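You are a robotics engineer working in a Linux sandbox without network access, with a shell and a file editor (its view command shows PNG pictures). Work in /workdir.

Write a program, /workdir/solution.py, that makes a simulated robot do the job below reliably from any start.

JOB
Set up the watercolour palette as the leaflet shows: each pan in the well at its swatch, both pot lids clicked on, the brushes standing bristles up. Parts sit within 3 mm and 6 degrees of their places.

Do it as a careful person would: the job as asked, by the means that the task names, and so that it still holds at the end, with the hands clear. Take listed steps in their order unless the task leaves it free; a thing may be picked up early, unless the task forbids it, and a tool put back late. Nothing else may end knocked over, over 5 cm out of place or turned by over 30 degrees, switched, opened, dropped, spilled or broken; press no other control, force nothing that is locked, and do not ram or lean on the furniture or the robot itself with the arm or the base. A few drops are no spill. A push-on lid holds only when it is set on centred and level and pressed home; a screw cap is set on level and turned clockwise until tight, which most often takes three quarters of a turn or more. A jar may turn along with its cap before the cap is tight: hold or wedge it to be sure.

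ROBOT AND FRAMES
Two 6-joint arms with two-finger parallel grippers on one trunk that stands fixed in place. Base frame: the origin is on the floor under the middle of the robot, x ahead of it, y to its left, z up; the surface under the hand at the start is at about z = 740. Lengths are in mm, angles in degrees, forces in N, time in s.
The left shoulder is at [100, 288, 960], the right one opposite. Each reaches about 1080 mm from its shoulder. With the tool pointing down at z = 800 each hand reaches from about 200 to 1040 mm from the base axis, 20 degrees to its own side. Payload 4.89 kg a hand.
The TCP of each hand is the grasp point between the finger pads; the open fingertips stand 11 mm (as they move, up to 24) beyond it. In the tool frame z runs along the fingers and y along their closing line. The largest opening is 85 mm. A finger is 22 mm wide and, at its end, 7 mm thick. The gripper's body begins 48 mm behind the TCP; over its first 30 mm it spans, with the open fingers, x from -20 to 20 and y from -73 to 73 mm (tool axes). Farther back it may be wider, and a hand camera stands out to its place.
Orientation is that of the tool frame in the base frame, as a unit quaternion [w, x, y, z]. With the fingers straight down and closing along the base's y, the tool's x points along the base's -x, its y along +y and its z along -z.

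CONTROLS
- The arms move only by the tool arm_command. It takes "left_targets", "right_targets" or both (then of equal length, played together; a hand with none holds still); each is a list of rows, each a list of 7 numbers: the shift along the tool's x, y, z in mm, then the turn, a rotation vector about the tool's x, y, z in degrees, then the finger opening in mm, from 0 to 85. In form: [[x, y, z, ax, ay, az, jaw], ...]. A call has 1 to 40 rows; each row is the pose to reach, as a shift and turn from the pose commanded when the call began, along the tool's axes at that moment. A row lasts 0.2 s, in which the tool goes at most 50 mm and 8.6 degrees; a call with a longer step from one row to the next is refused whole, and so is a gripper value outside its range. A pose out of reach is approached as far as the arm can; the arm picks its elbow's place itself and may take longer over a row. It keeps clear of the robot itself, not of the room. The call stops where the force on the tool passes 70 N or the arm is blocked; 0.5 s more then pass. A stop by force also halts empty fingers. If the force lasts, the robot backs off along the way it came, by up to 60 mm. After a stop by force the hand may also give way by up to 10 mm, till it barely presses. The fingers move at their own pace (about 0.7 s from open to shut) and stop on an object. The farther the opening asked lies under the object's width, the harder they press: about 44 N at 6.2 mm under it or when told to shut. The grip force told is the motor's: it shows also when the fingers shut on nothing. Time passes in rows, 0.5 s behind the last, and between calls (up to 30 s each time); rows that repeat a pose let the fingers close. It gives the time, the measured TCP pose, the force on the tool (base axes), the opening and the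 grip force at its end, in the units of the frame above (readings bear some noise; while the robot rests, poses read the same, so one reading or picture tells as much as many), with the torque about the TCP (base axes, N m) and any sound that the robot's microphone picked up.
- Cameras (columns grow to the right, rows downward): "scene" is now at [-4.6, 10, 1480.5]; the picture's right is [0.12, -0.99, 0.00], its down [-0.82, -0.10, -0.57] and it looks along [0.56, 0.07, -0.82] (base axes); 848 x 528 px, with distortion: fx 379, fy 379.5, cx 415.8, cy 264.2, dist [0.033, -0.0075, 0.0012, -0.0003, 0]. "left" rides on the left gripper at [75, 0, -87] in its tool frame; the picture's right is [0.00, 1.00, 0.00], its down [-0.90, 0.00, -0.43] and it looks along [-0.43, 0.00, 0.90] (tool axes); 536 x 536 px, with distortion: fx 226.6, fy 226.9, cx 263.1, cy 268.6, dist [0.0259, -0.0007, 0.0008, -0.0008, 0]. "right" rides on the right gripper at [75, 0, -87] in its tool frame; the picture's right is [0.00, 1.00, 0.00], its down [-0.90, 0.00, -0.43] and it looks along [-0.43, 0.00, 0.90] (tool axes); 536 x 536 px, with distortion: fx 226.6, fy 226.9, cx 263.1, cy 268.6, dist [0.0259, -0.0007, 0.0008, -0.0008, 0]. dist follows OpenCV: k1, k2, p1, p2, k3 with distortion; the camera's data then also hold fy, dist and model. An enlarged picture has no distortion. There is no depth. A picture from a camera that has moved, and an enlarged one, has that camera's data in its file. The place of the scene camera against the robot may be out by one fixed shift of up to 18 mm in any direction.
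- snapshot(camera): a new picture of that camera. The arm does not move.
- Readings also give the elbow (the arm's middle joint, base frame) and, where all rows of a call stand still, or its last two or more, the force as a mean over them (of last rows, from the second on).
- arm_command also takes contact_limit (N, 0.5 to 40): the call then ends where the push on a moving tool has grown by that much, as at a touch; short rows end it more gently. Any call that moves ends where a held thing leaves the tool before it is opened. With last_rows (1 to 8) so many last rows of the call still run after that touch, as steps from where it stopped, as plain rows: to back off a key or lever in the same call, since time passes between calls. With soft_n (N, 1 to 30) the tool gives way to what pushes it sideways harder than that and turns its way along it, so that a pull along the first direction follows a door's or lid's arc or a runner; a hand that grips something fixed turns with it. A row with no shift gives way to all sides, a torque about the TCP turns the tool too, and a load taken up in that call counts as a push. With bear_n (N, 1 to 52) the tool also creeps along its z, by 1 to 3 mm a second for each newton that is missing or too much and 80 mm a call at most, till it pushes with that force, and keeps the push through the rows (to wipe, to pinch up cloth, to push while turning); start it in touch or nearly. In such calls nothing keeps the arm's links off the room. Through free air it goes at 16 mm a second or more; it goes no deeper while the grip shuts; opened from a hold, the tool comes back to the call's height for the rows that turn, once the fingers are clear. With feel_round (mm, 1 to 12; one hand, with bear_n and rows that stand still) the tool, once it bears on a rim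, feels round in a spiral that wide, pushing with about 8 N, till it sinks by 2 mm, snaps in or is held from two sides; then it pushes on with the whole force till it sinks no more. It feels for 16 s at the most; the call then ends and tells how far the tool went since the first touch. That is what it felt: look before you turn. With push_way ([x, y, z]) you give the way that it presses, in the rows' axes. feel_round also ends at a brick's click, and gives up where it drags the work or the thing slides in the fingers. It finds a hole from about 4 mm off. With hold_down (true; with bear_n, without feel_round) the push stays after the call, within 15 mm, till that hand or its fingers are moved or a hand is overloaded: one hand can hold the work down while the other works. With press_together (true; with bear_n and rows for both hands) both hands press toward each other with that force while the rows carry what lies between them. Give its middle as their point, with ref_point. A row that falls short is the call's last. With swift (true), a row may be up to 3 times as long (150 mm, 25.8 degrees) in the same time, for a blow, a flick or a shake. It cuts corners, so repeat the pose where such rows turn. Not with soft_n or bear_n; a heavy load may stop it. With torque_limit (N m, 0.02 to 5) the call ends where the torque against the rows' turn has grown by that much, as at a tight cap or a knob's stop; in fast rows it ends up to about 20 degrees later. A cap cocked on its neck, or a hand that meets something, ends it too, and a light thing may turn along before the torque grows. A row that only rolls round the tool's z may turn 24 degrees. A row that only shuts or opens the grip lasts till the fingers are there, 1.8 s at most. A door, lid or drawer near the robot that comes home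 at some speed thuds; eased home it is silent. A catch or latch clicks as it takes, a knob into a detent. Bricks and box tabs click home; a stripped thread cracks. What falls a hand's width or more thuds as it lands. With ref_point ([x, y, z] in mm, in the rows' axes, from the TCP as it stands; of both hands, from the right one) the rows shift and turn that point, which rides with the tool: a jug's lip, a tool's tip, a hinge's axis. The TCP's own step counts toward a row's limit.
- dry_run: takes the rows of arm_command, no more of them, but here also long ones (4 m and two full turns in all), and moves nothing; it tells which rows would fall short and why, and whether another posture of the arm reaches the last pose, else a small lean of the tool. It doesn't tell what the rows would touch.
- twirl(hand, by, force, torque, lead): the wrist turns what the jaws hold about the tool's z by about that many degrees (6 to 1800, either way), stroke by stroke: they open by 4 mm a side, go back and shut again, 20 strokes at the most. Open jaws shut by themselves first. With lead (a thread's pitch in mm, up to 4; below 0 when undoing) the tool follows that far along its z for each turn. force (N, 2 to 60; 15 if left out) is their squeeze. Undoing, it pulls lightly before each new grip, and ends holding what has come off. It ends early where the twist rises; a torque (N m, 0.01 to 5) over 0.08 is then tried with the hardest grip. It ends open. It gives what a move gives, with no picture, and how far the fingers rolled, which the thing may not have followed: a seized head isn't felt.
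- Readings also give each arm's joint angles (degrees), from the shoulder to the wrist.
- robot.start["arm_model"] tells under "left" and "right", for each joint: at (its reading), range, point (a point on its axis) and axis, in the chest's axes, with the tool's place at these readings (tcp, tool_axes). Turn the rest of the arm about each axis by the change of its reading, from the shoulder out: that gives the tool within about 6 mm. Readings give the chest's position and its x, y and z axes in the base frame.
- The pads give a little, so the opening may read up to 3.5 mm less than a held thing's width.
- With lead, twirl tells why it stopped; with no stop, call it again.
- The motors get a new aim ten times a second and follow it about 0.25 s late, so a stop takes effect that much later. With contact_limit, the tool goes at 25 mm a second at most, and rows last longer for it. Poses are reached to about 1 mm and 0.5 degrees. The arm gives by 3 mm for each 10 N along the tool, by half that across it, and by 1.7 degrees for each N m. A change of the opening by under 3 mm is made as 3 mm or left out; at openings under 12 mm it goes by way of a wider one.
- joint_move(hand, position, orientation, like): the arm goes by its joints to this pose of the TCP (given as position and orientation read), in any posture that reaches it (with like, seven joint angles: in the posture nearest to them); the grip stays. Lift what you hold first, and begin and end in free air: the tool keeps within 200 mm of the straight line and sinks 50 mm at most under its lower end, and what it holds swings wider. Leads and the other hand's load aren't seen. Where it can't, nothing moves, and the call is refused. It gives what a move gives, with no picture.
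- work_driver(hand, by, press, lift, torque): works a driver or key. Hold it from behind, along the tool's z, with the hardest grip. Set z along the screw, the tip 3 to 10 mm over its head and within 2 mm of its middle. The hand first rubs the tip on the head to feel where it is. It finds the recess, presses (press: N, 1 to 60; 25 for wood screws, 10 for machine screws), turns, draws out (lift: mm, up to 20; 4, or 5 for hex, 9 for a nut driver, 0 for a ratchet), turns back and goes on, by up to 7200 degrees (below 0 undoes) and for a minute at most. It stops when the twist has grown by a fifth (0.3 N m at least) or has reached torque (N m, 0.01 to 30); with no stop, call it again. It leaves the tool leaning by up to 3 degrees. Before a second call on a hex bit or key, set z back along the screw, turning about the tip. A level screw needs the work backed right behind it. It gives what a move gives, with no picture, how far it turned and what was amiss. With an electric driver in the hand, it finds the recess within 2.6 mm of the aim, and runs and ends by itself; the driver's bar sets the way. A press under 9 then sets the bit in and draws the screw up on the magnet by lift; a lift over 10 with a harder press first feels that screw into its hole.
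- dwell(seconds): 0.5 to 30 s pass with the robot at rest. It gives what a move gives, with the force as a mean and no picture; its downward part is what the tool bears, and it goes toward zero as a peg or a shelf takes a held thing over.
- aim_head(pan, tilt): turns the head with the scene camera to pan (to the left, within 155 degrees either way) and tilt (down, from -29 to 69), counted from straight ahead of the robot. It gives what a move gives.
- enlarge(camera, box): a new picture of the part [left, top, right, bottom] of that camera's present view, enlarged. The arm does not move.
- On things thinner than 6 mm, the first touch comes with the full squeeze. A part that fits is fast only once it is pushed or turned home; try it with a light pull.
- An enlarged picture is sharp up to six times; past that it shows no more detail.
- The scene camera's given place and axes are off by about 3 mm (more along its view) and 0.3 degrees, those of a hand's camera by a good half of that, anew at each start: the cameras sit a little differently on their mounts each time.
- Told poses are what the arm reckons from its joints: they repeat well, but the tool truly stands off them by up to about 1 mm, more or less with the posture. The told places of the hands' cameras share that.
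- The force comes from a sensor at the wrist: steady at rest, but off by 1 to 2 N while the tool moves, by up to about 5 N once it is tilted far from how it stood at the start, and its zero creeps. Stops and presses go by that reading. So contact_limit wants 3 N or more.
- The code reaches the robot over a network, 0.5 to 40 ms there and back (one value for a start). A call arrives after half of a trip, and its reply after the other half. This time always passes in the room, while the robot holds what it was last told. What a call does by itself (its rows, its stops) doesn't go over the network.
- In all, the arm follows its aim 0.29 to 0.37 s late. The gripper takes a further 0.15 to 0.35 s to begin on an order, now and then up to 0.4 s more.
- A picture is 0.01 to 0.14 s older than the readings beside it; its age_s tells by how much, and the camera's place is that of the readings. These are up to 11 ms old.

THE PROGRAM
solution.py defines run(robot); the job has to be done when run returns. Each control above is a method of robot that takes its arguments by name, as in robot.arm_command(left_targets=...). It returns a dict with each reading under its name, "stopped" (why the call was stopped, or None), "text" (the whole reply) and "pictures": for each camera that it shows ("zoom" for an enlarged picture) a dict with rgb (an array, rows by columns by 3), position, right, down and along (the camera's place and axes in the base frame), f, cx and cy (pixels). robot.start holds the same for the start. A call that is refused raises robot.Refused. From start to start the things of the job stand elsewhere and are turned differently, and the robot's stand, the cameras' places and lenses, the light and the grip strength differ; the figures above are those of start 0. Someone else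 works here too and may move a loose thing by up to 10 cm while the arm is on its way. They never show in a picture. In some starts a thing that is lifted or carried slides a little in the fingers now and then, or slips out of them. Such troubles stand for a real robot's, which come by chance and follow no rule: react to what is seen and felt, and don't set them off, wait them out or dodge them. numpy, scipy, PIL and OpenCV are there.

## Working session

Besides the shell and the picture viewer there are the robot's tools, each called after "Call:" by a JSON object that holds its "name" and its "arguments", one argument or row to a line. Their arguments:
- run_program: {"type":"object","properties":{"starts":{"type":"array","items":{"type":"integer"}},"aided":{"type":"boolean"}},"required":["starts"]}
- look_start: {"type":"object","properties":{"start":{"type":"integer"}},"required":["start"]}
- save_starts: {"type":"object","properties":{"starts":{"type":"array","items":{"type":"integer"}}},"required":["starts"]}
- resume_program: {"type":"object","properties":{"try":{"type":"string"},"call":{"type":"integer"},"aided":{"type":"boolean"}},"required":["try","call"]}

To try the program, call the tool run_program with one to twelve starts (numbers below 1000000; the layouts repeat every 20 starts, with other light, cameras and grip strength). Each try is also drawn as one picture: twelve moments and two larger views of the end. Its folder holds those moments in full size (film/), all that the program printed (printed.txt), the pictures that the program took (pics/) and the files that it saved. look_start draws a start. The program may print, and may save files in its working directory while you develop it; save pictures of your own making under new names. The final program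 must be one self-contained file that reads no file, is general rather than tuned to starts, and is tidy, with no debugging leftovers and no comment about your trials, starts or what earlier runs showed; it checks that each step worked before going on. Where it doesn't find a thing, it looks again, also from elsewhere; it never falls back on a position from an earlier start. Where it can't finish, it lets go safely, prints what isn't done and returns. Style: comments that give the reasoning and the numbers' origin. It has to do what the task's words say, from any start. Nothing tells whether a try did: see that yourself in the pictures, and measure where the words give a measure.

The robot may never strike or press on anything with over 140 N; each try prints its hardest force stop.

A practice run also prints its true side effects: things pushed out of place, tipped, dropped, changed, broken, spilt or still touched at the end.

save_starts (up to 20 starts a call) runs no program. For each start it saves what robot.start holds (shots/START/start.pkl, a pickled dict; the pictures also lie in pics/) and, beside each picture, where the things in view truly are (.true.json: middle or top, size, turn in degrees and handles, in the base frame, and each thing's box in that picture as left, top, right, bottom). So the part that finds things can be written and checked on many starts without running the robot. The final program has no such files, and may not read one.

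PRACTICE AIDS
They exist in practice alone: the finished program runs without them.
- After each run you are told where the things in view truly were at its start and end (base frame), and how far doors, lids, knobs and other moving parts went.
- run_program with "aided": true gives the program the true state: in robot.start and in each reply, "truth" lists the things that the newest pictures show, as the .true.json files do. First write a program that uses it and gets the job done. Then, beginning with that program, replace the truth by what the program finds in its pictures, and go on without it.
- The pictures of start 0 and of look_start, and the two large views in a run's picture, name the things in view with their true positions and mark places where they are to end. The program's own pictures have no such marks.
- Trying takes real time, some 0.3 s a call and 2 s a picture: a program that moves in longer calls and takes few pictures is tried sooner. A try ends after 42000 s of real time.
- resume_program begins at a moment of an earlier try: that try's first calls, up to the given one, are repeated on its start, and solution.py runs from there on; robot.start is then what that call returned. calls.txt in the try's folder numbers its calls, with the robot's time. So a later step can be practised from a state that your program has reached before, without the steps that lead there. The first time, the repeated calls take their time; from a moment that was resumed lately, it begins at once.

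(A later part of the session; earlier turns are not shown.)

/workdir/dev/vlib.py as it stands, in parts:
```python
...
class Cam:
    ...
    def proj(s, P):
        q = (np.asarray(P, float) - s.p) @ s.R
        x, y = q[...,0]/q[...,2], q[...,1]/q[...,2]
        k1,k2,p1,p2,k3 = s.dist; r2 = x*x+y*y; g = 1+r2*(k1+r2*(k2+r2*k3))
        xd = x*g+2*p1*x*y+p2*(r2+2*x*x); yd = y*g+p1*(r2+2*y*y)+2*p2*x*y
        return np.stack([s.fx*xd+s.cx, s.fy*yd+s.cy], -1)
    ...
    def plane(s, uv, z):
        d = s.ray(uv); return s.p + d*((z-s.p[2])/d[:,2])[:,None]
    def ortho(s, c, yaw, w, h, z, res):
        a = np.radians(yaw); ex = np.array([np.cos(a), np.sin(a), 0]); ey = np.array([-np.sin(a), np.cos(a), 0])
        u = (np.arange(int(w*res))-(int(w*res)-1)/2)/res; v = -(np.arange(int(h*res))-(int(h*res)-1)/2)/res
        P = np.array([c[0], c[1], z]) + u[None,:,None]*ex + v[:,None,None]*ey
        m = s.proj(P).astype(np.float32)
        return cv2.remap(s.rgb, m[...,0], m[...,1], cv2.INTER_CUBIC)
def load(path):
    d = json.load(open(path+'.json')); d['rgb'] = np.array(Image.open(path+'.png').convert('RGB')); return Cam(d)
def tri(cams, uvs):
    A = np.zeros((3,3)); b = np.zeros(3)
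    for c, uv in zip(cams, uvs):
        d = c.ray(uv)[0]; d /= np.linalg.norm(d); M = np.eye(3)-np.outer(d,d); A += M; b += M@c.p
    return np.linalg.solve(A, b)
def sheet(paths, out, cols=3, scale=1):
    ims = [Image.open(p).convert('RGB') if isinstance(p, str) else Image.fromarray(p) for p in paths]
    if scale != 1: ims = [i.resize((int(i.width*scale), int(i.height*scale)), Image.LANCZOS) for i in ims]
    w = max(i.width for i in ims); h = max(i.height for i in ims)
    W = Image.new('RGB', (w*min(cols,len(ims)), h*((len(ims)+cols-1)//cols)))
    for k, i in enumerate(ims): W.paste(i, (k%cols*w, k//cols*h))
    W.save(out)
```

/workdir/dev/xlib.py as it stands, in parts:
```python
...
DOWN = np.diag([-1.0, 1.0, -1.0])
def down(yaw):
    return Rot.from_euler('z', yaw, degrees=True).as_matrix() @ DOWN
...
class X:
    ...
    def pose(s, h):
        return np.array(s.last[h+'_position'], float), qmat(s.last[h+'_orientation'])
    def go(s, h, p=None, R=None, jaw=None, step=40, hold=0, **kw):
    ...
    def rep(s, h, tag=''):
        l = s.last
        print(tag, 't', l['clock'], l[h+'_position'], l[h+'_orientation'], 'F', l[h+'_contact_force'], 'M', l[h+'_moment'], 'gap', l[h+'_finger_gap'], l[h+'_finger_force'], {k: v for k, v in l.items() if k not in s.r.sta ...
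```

```bash
cd /workdir; ls runs/005_start1/pics/*png; python3 -c "
import sys,glob; sys.path.insert(0,'dev')
from vlib import *
f=sorted(glob.glob('runs/005_start1/pics/*.png'))
sheet([f[0],f[3],f[4],f[5]],'v/a.png',2)
"; grep -m1 "stopped in row" runs/005_start1/log.txt
```

```text
runs/005_start1/pics/000_left.png
runs/005_start1/pics/000_right.png
runs/005_start1/pics/000_scene.png
runs/005_start1/pics/077_left.png
runs/005_start1/pics/082_left.png
runs/005_start1/pics/083_scene.png
40.0 to [520. 300. 745.] err [ 0.  -0.4  5.7] [0. 0. 0.] F [-0.4, 0.4, 0.8] gap 85.2 stopped in row 14 (left hand): the force on the tool changed by as much as was asked; the commanded pose now lies on the row's line, as far along as the tool got {'stopped in row 14 (left hand)': "the force on the tool changed by as much as was asked; the commanded pose now lies on the row's line, as far along as the tool got"}
```

View /workdir/v/a.png

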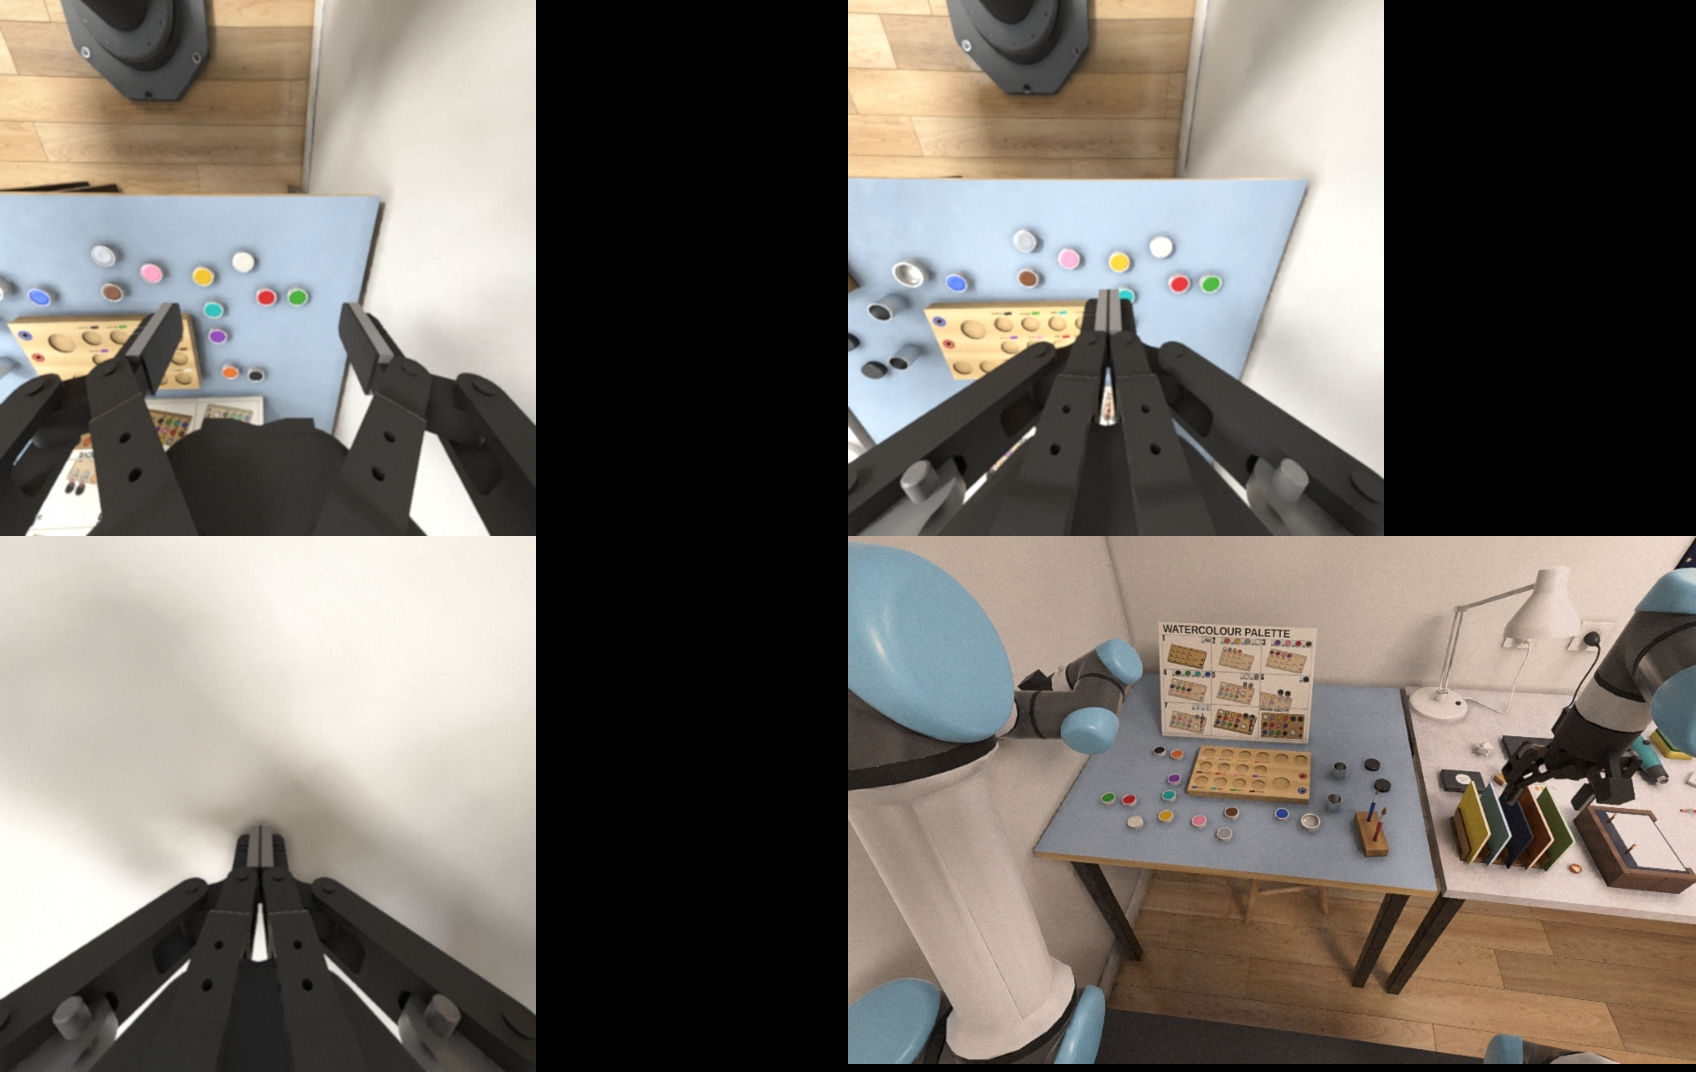

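```bash
cd /workdir; cat > dev/m4.py <<'EOF'
import sys,glob,pickle; sys.path.insert(0,'dev')
from vlib import *
np.set_printoptions(precision=1,suppress=True,linewidth=150)
c=load('runs/005_start1/pics/000_left'); print(c.plane([[379,199],[352,340],[100,195]],740), c.plane([[304,150],[312,150],[311,40]],0))
for s in range(20):
    c=load(f'shots/{s}/pics/000_left'); T=json.load(open(f'shots/{s}/pics/000_scene.true.json'))['things']
    p=T[0]['centre']
    o=c.ortho([p[0]-120,550],-90,300,200,740,1).astype(float)
    b=np.median(o[...,2]-o[...,0],axis=0); k=np.argmax(np.diff(cv2.GaussianBlur(b[None],(0,0),1.5)[0]))
    edge=700-(k+1)
    th={}
    for cn in ['scene','left','right']:
        for t in json.load(open(f'shots/{s}/pics/000_{cn}.true.json'))['things']: th[(t['name'],tuple(t['centre']))]=t
    out=[]
    for t in th.values():
        x,y=t['centre'][:2]
        dl=np.hypot(x-60,y-420); dr=np.hypot(x-60,y+420)
        th_=np.arctan2(y-420,x-60)+np.arcsin(134/dl)
        w=y-100*np.sin(th_)+147*np.cos(th_)+40
        if edge+10-w<15: out.append(f"{t['name'][5:-4]}({x:.0f},{y:.0f}) clr {edge+10-w:.0f} dR {dr:.0f}")
        if min(dl,dr)>880: out.append(f"FAR {t['name']} {dl:.0f} {dr:.0f}")
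    print(s,'edge',edge,'pal',p[:2],out)
st=pickle.load(open('shots/15/start.pkl','rb')); print(st['arm_model']['left']['point'])
c=load('runs/005_start1/pics/083_scene'); print('lamp base',c.plane([[1438-848,706-536]],745))
d=load('runs/004_start0/pics/026_scene'); print(d.plane([[594,146]],745))
EOF
python3 dev/m4.py
```

```text
[[474.9 575.6 740. ]
 [736.6 581.3 740. ]
 [470.4 180.8 740. ]] [[387.5 581.4   0. ]
 [387.6 614.9   0. ]
 [ 52.  577.8   0. ]]
0 edge 579 pal [594.0, 126.0] ['red(405,473) clr 2 dR 957', 'black(561,461) clr -16 dR 1013']
1 edge 577 pal [760.0, 131.0] ['red(634,417) clr 10 dR 1015', 'green(634,470) clr -31 dR 1059']
2 edge 580 pal [664.0, 122.0] ['red(628,447) clr -10 dR 1036', 'green(471,474) clr -11 dR 984']
3 edge 582 pal [690.0, 123.0] ['red(784,471) clr -36 dR 1148', 'green(631,519) clr -63 dR 1099']
4 edge 578 pal [601.0, 126.0] ['white(465,462) clr -5 dR 971', 'red(606,483) clr -37 dR 1055', 'black(706,446) clr -16 dR 1080']
5 edge 603 pal [665.0, 177.0] ['red(642,462) clr 1 dR 1057', 'black(798,523) clr -58 dR 1197']
6 edge 578 pal [708.0, 99.0] ['red(750,513) clr -72 dR 1160', 'green(629,484) clr -40 dR 1068', 'black(854,441) clr -18 dR 1171']
7 edge 630 pal [634.0, 184.0] ['white(609,518) clr -12 dR 1087', 'green(536,562) clr -33 dR 1091', 'black(701,492) clr 0 dR 1115']
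8 edge 580 pal [641.0, 118.0] ['red(552,485) clr -31 dR 1030', 'green(435,490) clr -14 dR 984', 'black(773,436) clr -9 dR 1114']
9 edge 629 pal [695.0, 170.0] ['white(667,568) clr -57 dR 1160', 'green(600,545) clr -32 dR 1106', 'black(724,519) clr -24 dR 1150']
10 edge 576 pal [590.0, 123.0] ['white(430,499) clr -22 dR 991', 'teal(487,451) clr -3 dR 970', 'black(755,441) clr -16 dR 1107']
11 edge 607 pal [759.0, 177.0] ['white(670,454) clr 9 dR 1066', 'red(757,485) clr -21 dR 1142', 'green(594,476) clr -2 dR 1043', 'FAR steel water pot 992 909']
12 edge 629 pal [667.0, 176.0] ['black(548,519) clr -5 dR 1058']
13 edge 628 pal [740.0, 173.0] ['white(659,494) clr -0 dR 1093', 'red(798,489) clr -5 dR 1171', 'black(888,494) clr -14 dR 1233']
14 edge 577 pal [744.0, 145.0] ['white(612,456) clr -19 dR 1035', 'red(695,415) clr 8 dR 1049', 'black(862,418) clr 0 dR 1160']
15 edge 632 pal [577.0, 179.0] ['white(540,550) clr -23 dR 1082']
16 edge 578 pal [536.0, 122.0] ['green(412,539) clr -40 dR 1022', 'black(660,442) clr -10 dR 1050']
17 edge 578 pal [643.0, 103.0] ['red(587,422) clr 10 dR 993', 'black(761,429) clr -5 dR 1101']
18 edge 579 pal [599.0, 116.0] ['white(483,438) clr 9 dR 957', 'black(605,436) clr -1 dR 1015']
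19 edge 631 pal [658.0, 158.0] ['red(563,562) clr -37 dR 1103', 'black(687,488) clr 5 dR 1103']
[[60.0, 420.0, 0.0], [135.3, 304.4, 0.0], [135.3, 304.4, 0.0], [-58.8, 334.3, 399.0], [265.1, 545.2, 333.4], [334.4, 438.8, 333.4], [418.2, 493.4, 233.4]]
lamp base [[1150.6 -396.1  745. ]]
[[ 990.1 -402.6  745. ]]
```

```bash
cd /workdir; cat > dev/e3.py <<'EOF'
def lean(yaw, t):
    return Rot.from_euler('ZY', [yaw, t], degrees=True).as_matrix() @ DOWN
def boxat(x, h, P, half):
    p, R = x.pose(h)
    q = R.T@(np.array(P)-p) - [75,0,-87]
    d = q@[-0.431,0,0.902]; u = 263+226.6*q[1]/d; v = 268+226.6*(q@[-0.902,0,-0.431])/d
    u = np.clip(u, half, 536-half); v = np.clip(v, half, 536-half)
    return [int(u-half), int(v-half), int(u+half), int(v+half)]
def run(robot):
    x = X(robot)
    def z(h, P, half=67):
        robot.enlarge(camera=h, box=boxat(x, h, P, half))
    x.go('left', [400,400,1100], down(0))
    x.go('right', [400,-400,1100], down(0))
    for b in ([190,180,400,330],[380,180,590,350]): robot.enlarge(camera='scene', box=b)
    h='right'
    # brushes from three sides
    for yaw,p in ((90,[415,-190,930]),(45,[380,-170,930]),(135,[460,-180,930])):
        x.go(h,p,lean(yaw,0),hold=2); z(h,[415,-125,810],120)
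    x.go(h,[415,-290,930],lean(90,0)); x.go(h,[415,-220,850],lean(90,-25),hold=2); robot.snapshot(camera=h); z(h,[415,-125,810],130)
    x.go(h,[415,-290,960],lean(90,0))
    # lid and pot
    x.go(h,[560,-195,900],lean(90,0)); x.go(h,[560,-195,800],lean(90,0),hold=2); z(h,[545,-195,745],80)
    x.go(h,[560,-195,830],lean(90,0)); x.go(h,[660,-150,830],lean(90,0),hold=2); z(h,[665,-120,755],80)
    x.go(h,[660,-190,810],lean(90,-25),hold=2); z(h,[665,-120,755],60)
    x.go(h,[560,-300,1050],lean(0,0))
    h='left'
    x.go(h,[371,235,900],lean(0,0)); x.go(h,[371,235,800],lean(0,0),jaw=56,hold=3); z(h,[371,235,750],60)
    x.go(h,[379,334,800],lean(0,0),jaw=45,hold=3); z(h,[379,334,750],60)
    x.go(h,[379,334,769],jaw=45,hold=1); x.go(h,jaw=27,hold=5); x.rep(h); z(h,[379,334,750],60); robot.snapshot(camera=h)
    x.go(h,[379,334,800],hold=2); x.go(h,[544,243,797],hold=2); x.rep(h); z(h,[544,243,780],60); z(h,[544,243,780],134); robot.snapshot(camera=h)
    x.go(h,[379,334,800]); x.go(h,[379,334,769.5]); x.go(h,jaw=45,hold=3); x.go(h,[379,334,800])
    x.go(h,[455,118,800],hold=2); x.go(h,[455,118,769]); x.go(h,jaw=27,hold=5); x.rep(h); z(h,[455,118,750],50)
    x.go(h,jaw=45,hold=3); x.go(h,[455,118,900])
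    x.go(h,[455,118,1000],jaw=33,hold=3); robot.enlarge(camera='scene', box=[300,60,520,260])
    x.go(h,R=down(90),hold=3); robot.enlarge(camera='scene', box=[300,60,520,260])
EOF
cat dev/xlib.py dev/e3.py > solution.py
```

```text
(no output)
```

Call:
{"name": "run_program", "arguments": {
  "starts": [0]
}}

```text
start 0: the program ran to its end; ended at 62 s after 52 calls; force stops 0; side effects: none; picture: runs/006_start0/film.png
truly, at the start (base frame, mm): wooden palette middle [594.0, 126.0, 751.0], turned -85.0 degrees; deep white pan middle [379.0, 334.0, 746.0], turned 24.0 degrees; deep silver pan middle [440.0, 198.0, 746.0], turned -91.0 degrees; deep gold pan middle [442.0, 349.0, 746.0], turned -179.0 degrees; deep copper pan middle [641.0, 349.0, 746.0], turned -64.0 degrees; deep bronze pan middle [455.0, 118.0, 746.0], turned -148.0 degrees; deep red pan middle [405.0, 473.0, 746.0], turned 173.0 degrees; deep pink pan middle [444.0, 292.0, 746.0], turned -66.0 degrees; deep purple pan middle [563.0, 369.0, 746.0], turned 27.0 degrees; deep blue pan middle [371.0, 114.0, 746.0], turned -92.0 degrees; deep teal pan middle [495.0, 354.0, 746.0], turned -78.0 degrees; deep green pan middle [437.0, 415.0, 746.0], turned 167.0 degrees; deep black pan middle [561.0, 461.0, 746.0], turned -6.0 degrees; steel water pot middle [667.0, -95.0, 757.0], turned -68.0 degrees; steel water pot middle [447.0, -9.0, 757.0], turned -67.0 degrees; mixing dish middle [371.0, 235.0, 748.0], turned 149.0 degrees
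truly, at the end (base frame, mm): wooden palette middle [594.0, 126.0, 751.0], turned -85.0 degrees; deep white pan middle [379.0, 334.0, 746.0], turned 24.0 degrees; deep silver pan middle [440.0, 198.0, 746.0], turned -91.0 degrees; deep gold pan middle [442.0, 349.0, 746.0], turned -179.0 degrees; deep copper pan middle [641.0, 349.0, 746.0], turned -64.0 degrees; deep bronze pan middle [455.0, 118.0, 746.0], turned -148.0 degrees; deep red pan middle [405.0, 473.0, 746.0], turned 173.0 degrees; deep pink pan middle [444.0, 292.0, 746.0], turned -66.0 degrees; deep purple pan middle [563.0, 369.0, 746.0], turned 27.0 degrees; deep blue pan middle [371.0, 114.0, 746.0], turned -92.0 degrees; deep teal pan middle [495.0, 354.0, 746.0], turned -78.0 degrees; deep green pan middle [437.0, 415.0, 746.0], turned 167.0 degrees; deep black pan middle [561.0, 461.0, 746.0], turned -6.0 degrees; steel water pot middle [667.0, -95.0, 757.0], turned -68.0 degrees; steel water pot middle [447.0, -9.0, 757.0], turned -67.0 degrees; mixing dish middle [371.0, 235.0, 748.0], turned 149.0 degrees
 t 38.8 [379.0, 333.7, 769.3] [0.0, 0.001, 1.0, -0.002] F [-0.3, 0.2, 0.7] M [-0.04, -0.04, -0.01] gap 32.6 26.8 {'left_mean force': [-0.42, 0.13, 0.92], 'right_mean force': [0.1, 0.3, -0.09]}
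 t 42.2 [544.8, 242.5, 797.0] [0.001, 0.001, 1.0, -0.002] F [-0.6, 0.1, 0.0] M [-0.02, -0.12, -0.01] gap 32.6 26.3 {'left_mean force': [0.01, -0.3, -0.15], 'right_mean force': [-0.35, 0.25, 0.06]}
 t 52.7 [455.6, 118.3, 768.9] [0.0, 0.001, 1.0, -0.002] F [0.1, 0.0, 0.2] M [-0.02, 0.0, 0.0] gap 32.6 26.3 {'left_mean force': [0.02, 0.05, 0.44], 'right_mean force': [-0.08, 0.22, -0.24]}
```

```bash
cd /workdir; python3 -c "
import sys,glob; sys.path.insert(0,'dev')
from vlib import *
f=sorted(glob.glob('runs/006_start0/pics/*.png'))[3:]
print([p.split('/')[-1][:3] for p in f])
sheet(f[2:10],'v/a.png',4,0.93)
sheet(f[10:18],'v/b.png',4,0.93)
sheet(f[:2]+f[18:],'v/c.png',2)
"
```

```text
['003', '004', '007', '009', '012', '015', '016', '021', '025', '027', '032', '034', '038', '039', '042', '043', '044', '054', '059', '062']
```

View /workdir/v/a.png

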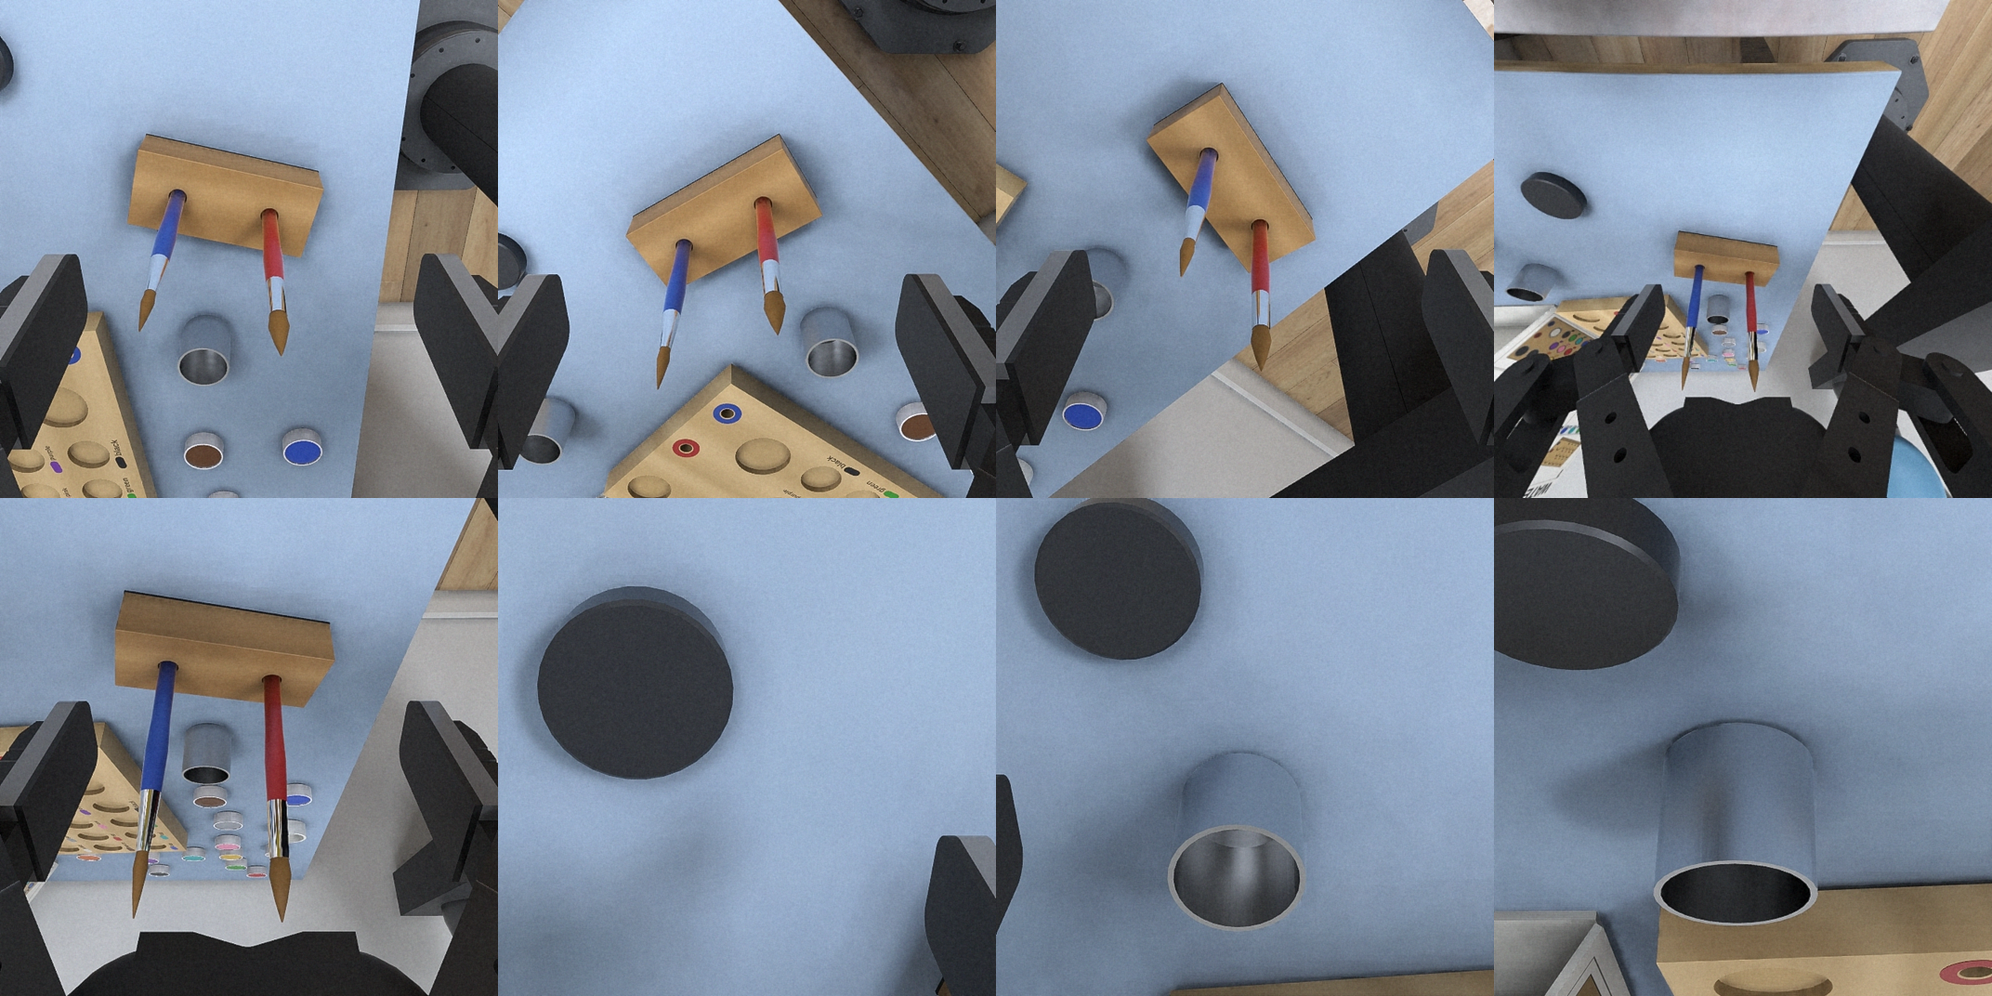

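View /workdir/v/b.png

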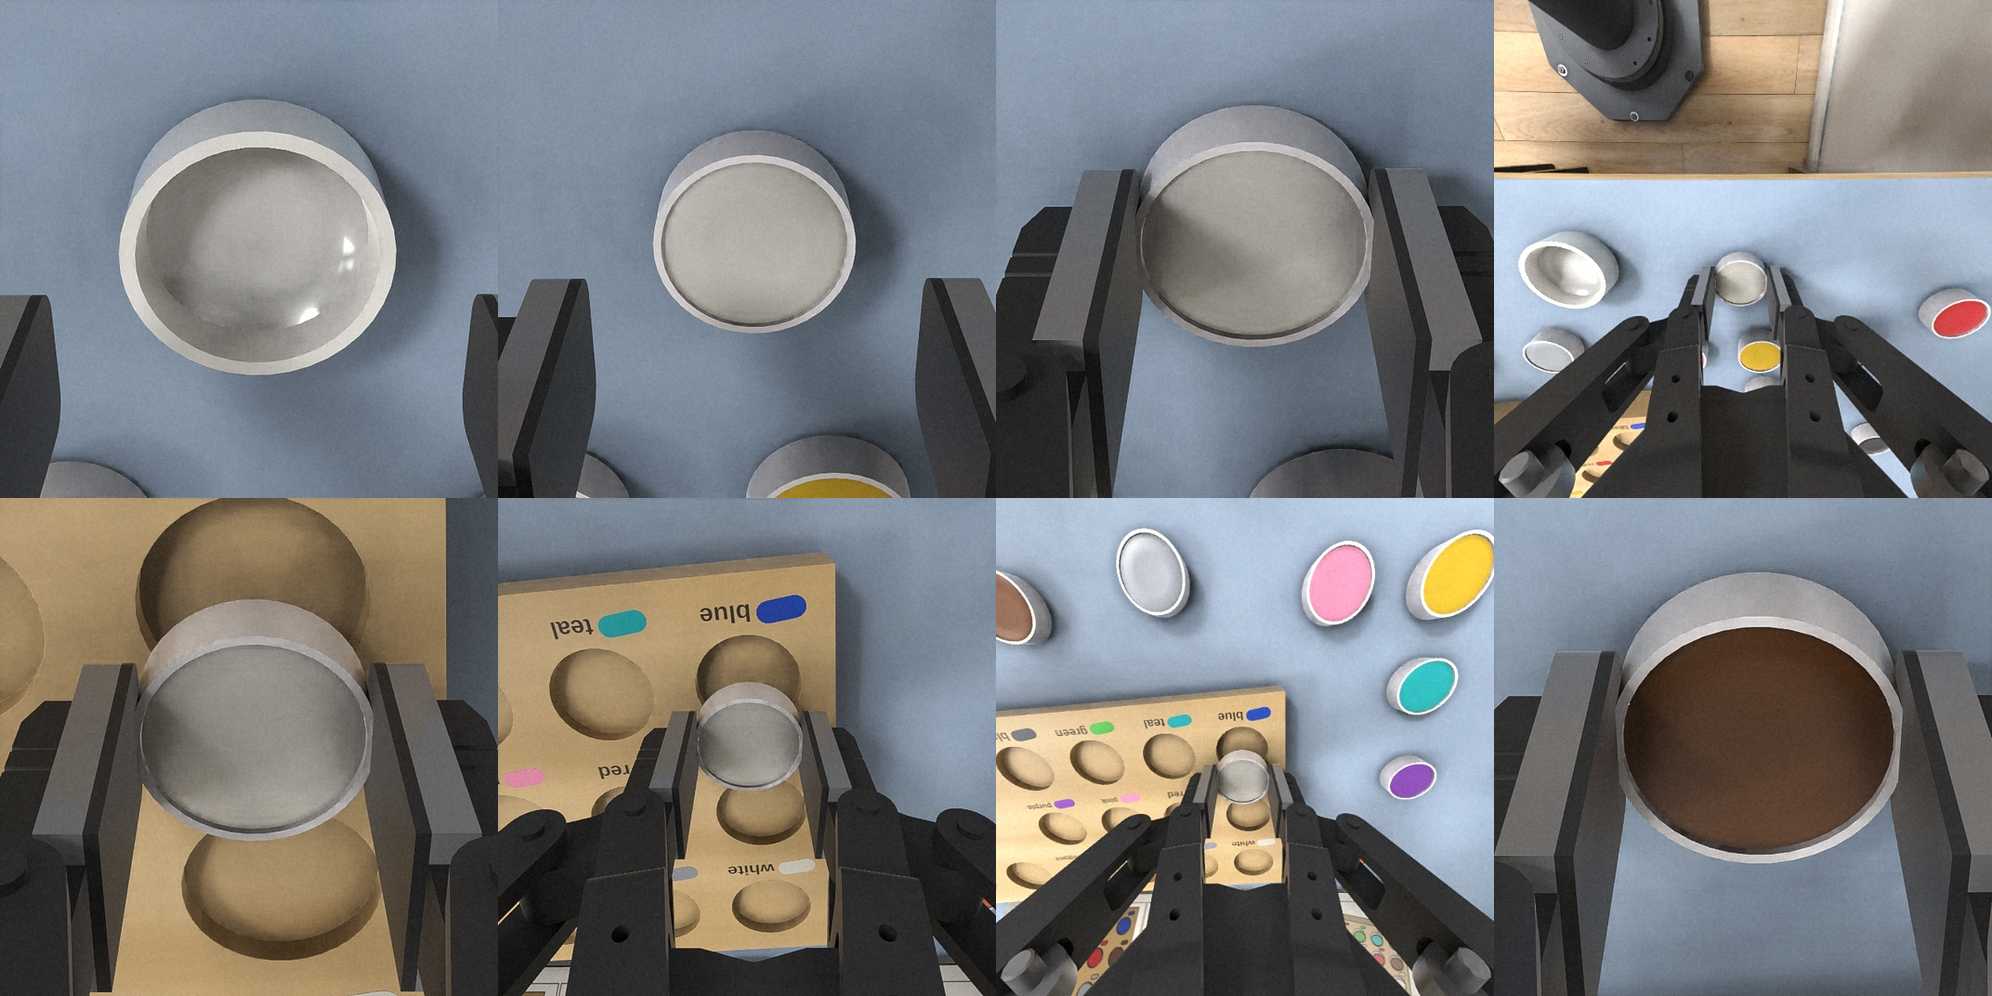

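View /workdir/v/c.png

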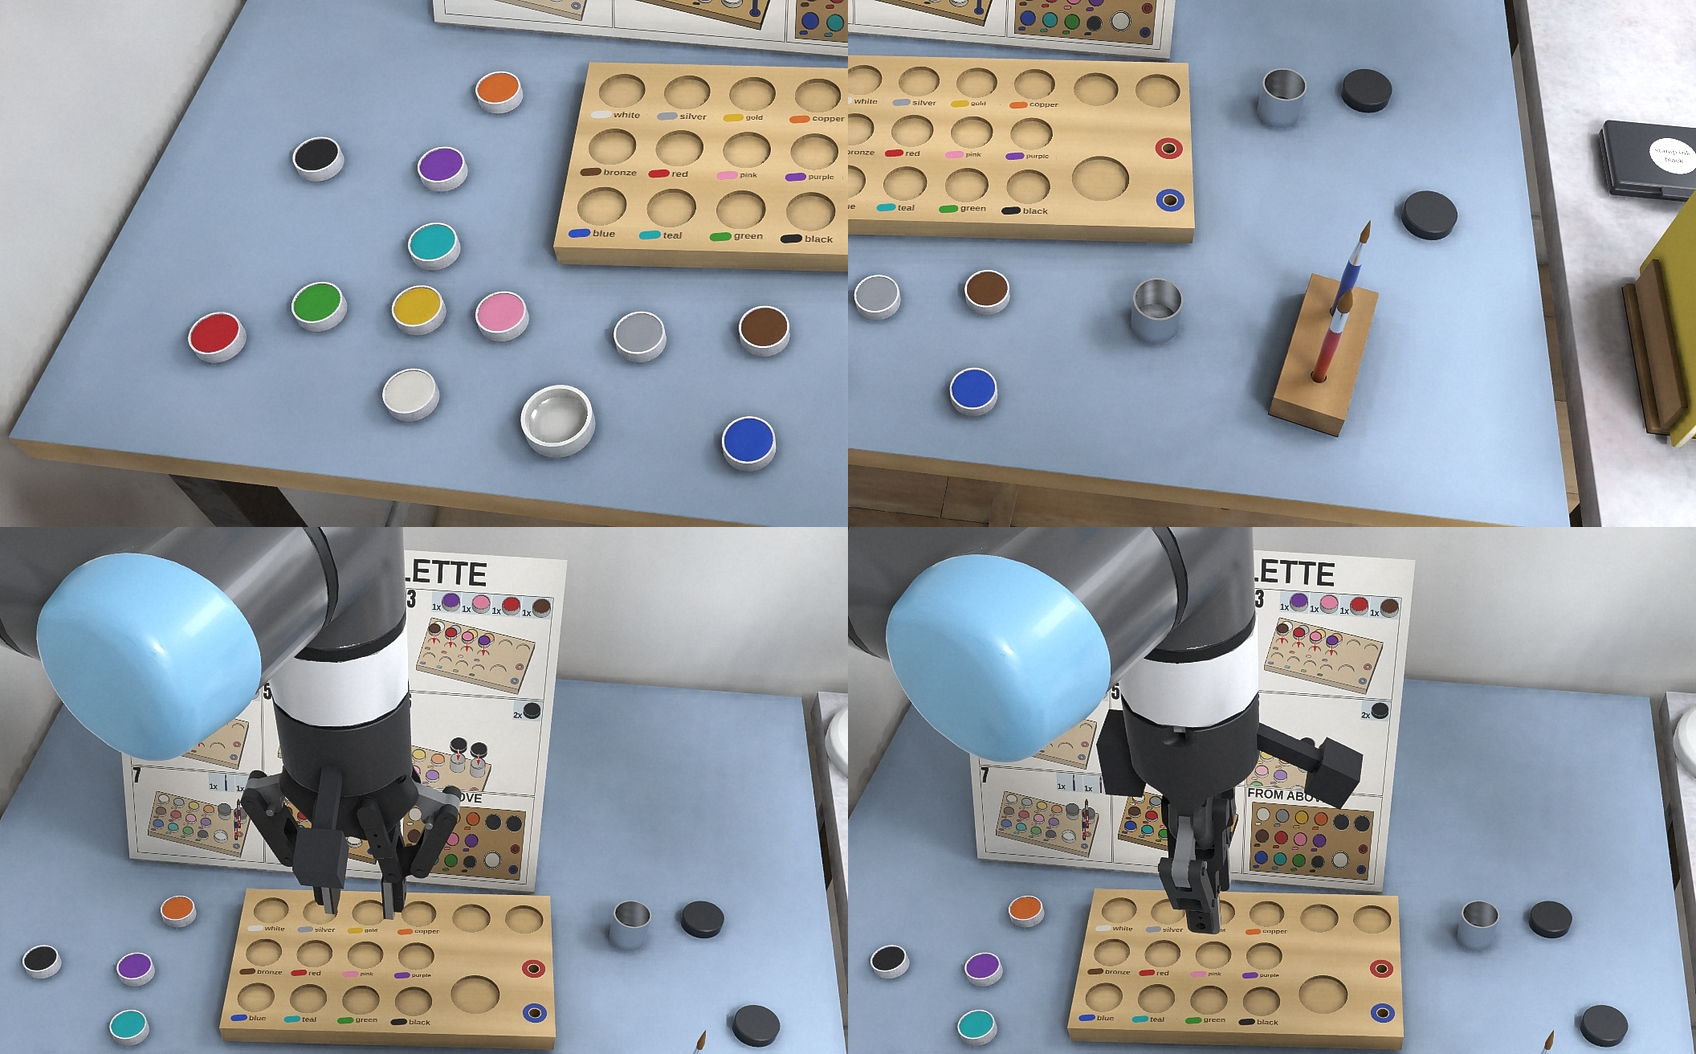

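```bash
cd /workdir; cat > dev/m5.py <<'EOF'
import sys,glob,pickle; sys.path.insert(0,'dev')
from vlib import *
np.set_printoptions(precision=1,suppress=True,linewidth=150)
C=[load('runs/006_start0/pics/'+n+'_zoom') for n in ('007','009','012','016')]
off=[(0,0),(498,0),(996,0),(0,498)]
def T(uv): return tri(C,[(np.array(p)-o)/0.93 for p,o in zip(uv,off)])
bt=T([(139,331),(659,389),(1182,277),(134,918)]); rt=T([(281,355),(779,335),(1262,371),(282,922)])
bh=T([(177,194),(684,245),(1209,155),(168,666)]); rh=T([(270,214),(763,203),(1260,225),(272,680)])
print(bt,rt,bh,rh,np.linalg.norm(bh-rh))
K=[T(u) for u in ([(139,151),(627,237),(1147,137),(116,629)],[(323,188),(781,148),(1223,96),(334,658)])]
print(K)
c=C[0]; print(c.plane(np.array([(139,151),(323,188),(305,257),(128,223)])/0.93,K[0][2]))
ims=[]
for c in (C[3],C[1]):
  for tip,hole in ((bt,bh),(rt,rh)):
    ax=(tip-hole)/np.linalg.norm(tip-hole); sd=np.cross(ax,c.p-hole); sd/=np.linalg.norm(sd)
    res=10; hs=np.arange(-5,150,1/res); ws=np.arange(-12,12,1/res)
    P=tip-hs[None,:,None]*ax+ws[:,None,None]*sd; m=c.proj(P).astype(np.float32)
    im=cv2.remap(c.rgb,m[...,0],m[...,1],cv2.INTER_CUBIC)
    for h in range(0,150,10): cv2.line(im,((h+5)*res,0),((h+5)*res,15),(255,255,0)); cv2.putText(im,str(h),((h+5)*res+2,25),0,0.5,(255,255,0))
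    ims.append(im)
    g=np.linalg.norm(np.diff(cv2.GaussianBlur(im.astype(np.float32),(0,0),sigmaX=8,sigmaY=2),axis=0),axis=2)
    print([(h,round((120+g[120:190,(h+5)*res].argmax()-50-g[50:120,(h+5)*res].argmax())/res,1)) for h in range(45,110,5)])
sheet(ims,'v/a.png',1)
EOF
python3 dev/m5.py | sed 's/np.float64//g'
```

```text
[ 457.1 -136.8  878.3] [ 403.1 -123.8  878.4] [ 457.4 -137.6  768.1] [ 403.  -124.3  768.1] 56.01366255945294
[array([ 484.9, -149. ,  758.4]), array([ 397.6, -147.2,  760.2])]
[[ 479.4 -162.1  758.4]
 [ 370.2 -137.1  758.4]
 [ 378.9  -86.9  758.4]
 [ 491.3 -113.5  758.4]]
[(45, (2.0)), (50, (9.4)), (55, (9.7)), (60, (9.6)), (65, (9.8)), (70, (9.4)), (75, (9.0)), (80, (8.6)), (85, (8.6)), (90, (8.7)), (95, (8.6)), (100, (8.4)), (105, (8.1))]
[(45, (0.6)), (50, (9.1)), (55, (9.5)), (60, (9.7)), (65, (10.0)), (70, (9.5)), (75, (9.1)), (80, (8.6)), (85, (8.6)), (90, (8.6)), (95, (8.5)), (100, (8.3)), (105, (8.3))]
[(45, (5.7)), (50, (8.9)), (55, (9.1)), (60, (9.5)), (65, (9.7)), (70, (9.8)), (75, (8.7)), (80, (8.3)), (85, (8.1)), (90, (8.0)), (95, (7.9)), (100, (7.8)), (105, (10.4))]
[(45, (6.7)), (50, (7.0)), (55, (9.5)), (60, (9.6)), (65, (10.0)), (70, (9.0)), (75, (8.6)), (80, (8.9)), (85, (7.9)), (90, (8.5)), (95, (9.0)), (100, (8.2)), (105, (9.7))]
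```

View /workdir/v/a.png

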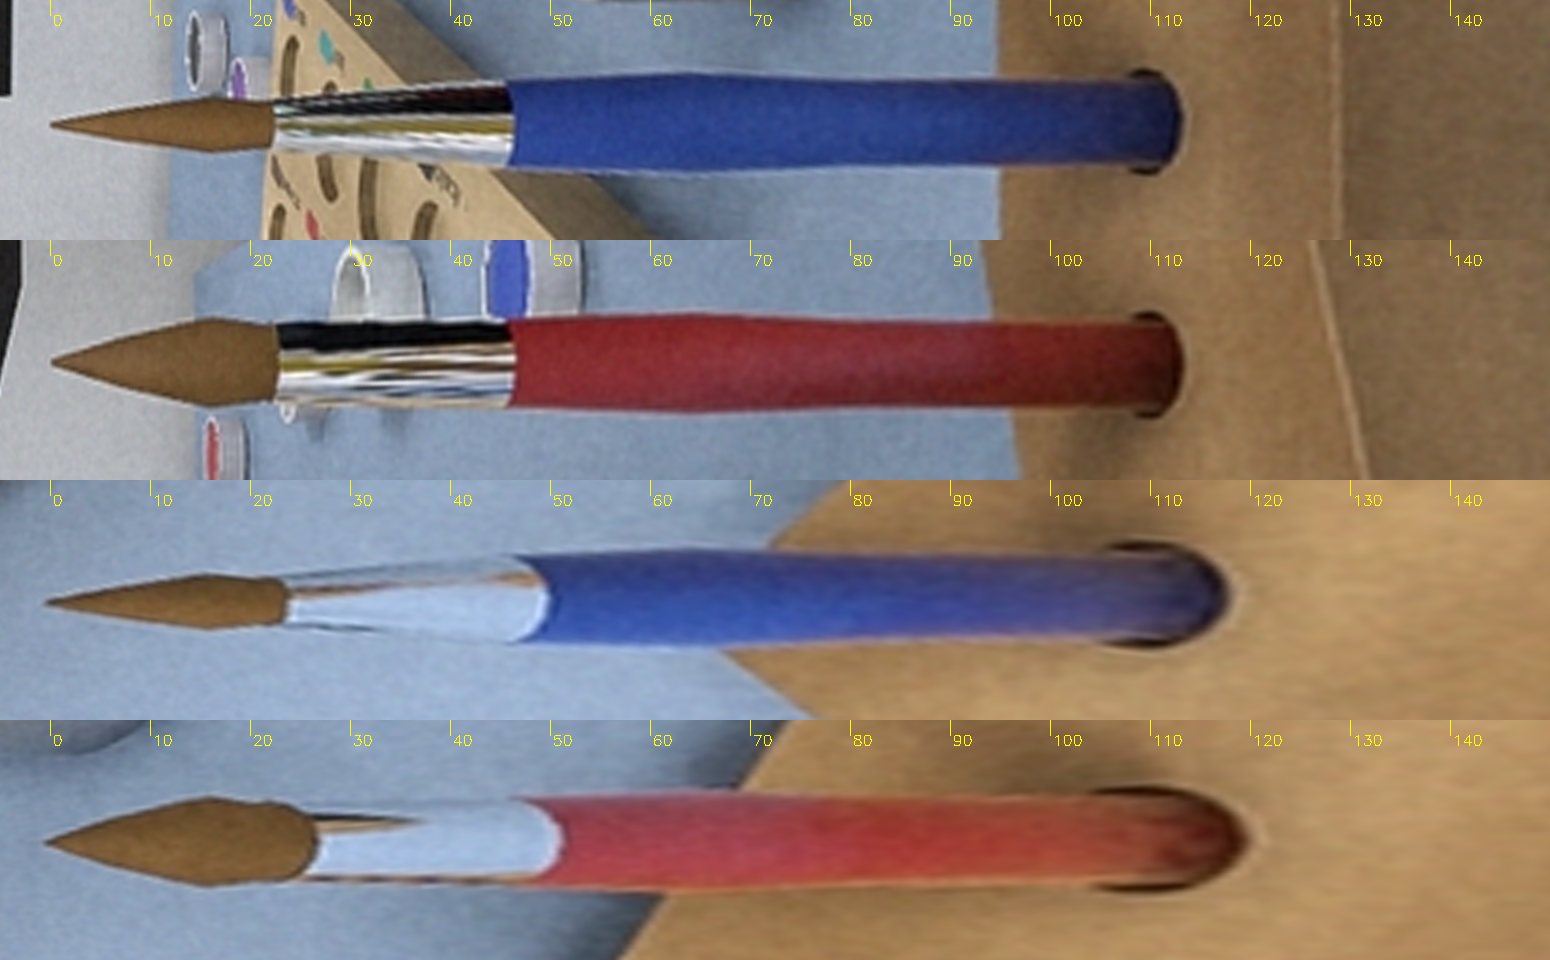

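```bash
cd /workdir; cat > dev/e4.py <<'EOF'
def proj(pic, P):
    q = (np.array(P,float)-pic['position'])@np.array([pic['right'],pic['down'],pic['along']]).T
    return q[:,:2]/q[:,2:]*pic['f']+[pic['cx'],pic['cy']]
def run(robot):
    x = X(robot)
    pal = [t for t in robot.start['truth'] if 'palette' in t['name']][0]['centre']
    x.go('left', [400,400,1100], down(0))
    x.go('right', [400,-400,1100], down(0))
    pic = robot.snapshot(camera='scene')['pictures']['scene']
    def tile(x0,x1,y0,y1):
        uv = proj(pic, [[a,b,740] for a in (x0,x1) for b in (y0,y1)])
        robot.enlarge(camera='scene', box=[int(v) for v in (*np.maximum(uv.min(0),0), *np.minimum(uv.max(0),[848,528]))])
    tile(250,1000,-330,660)
    for a,b in ((pal[0]-330,pal[0]-30),(pal[0]-100,pal[0]+250)):
        for c,d in ((130,660),(-330,200)): tile(a,b,c,d)
    x.go('left',[pal[0]-60,350,1000],down(0),hold=1); robot.snapshot(camera='left')
    for yaw in (-70,0,60):
        x.go('left',[pal[0],pal[1],910],down(yaw),hold=1); robot.enlarge(camera='left',box=[68,0,468,400])
    x.go('left', [400,400,1100], down(0))
    x.go('right',[pal[0],-100,1000],down(0),hold=1); robot.snapshot(camera='right')
EOF
cat dev/xlib.py dev/e4.py > solution.py
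```

```text
(no output)
```

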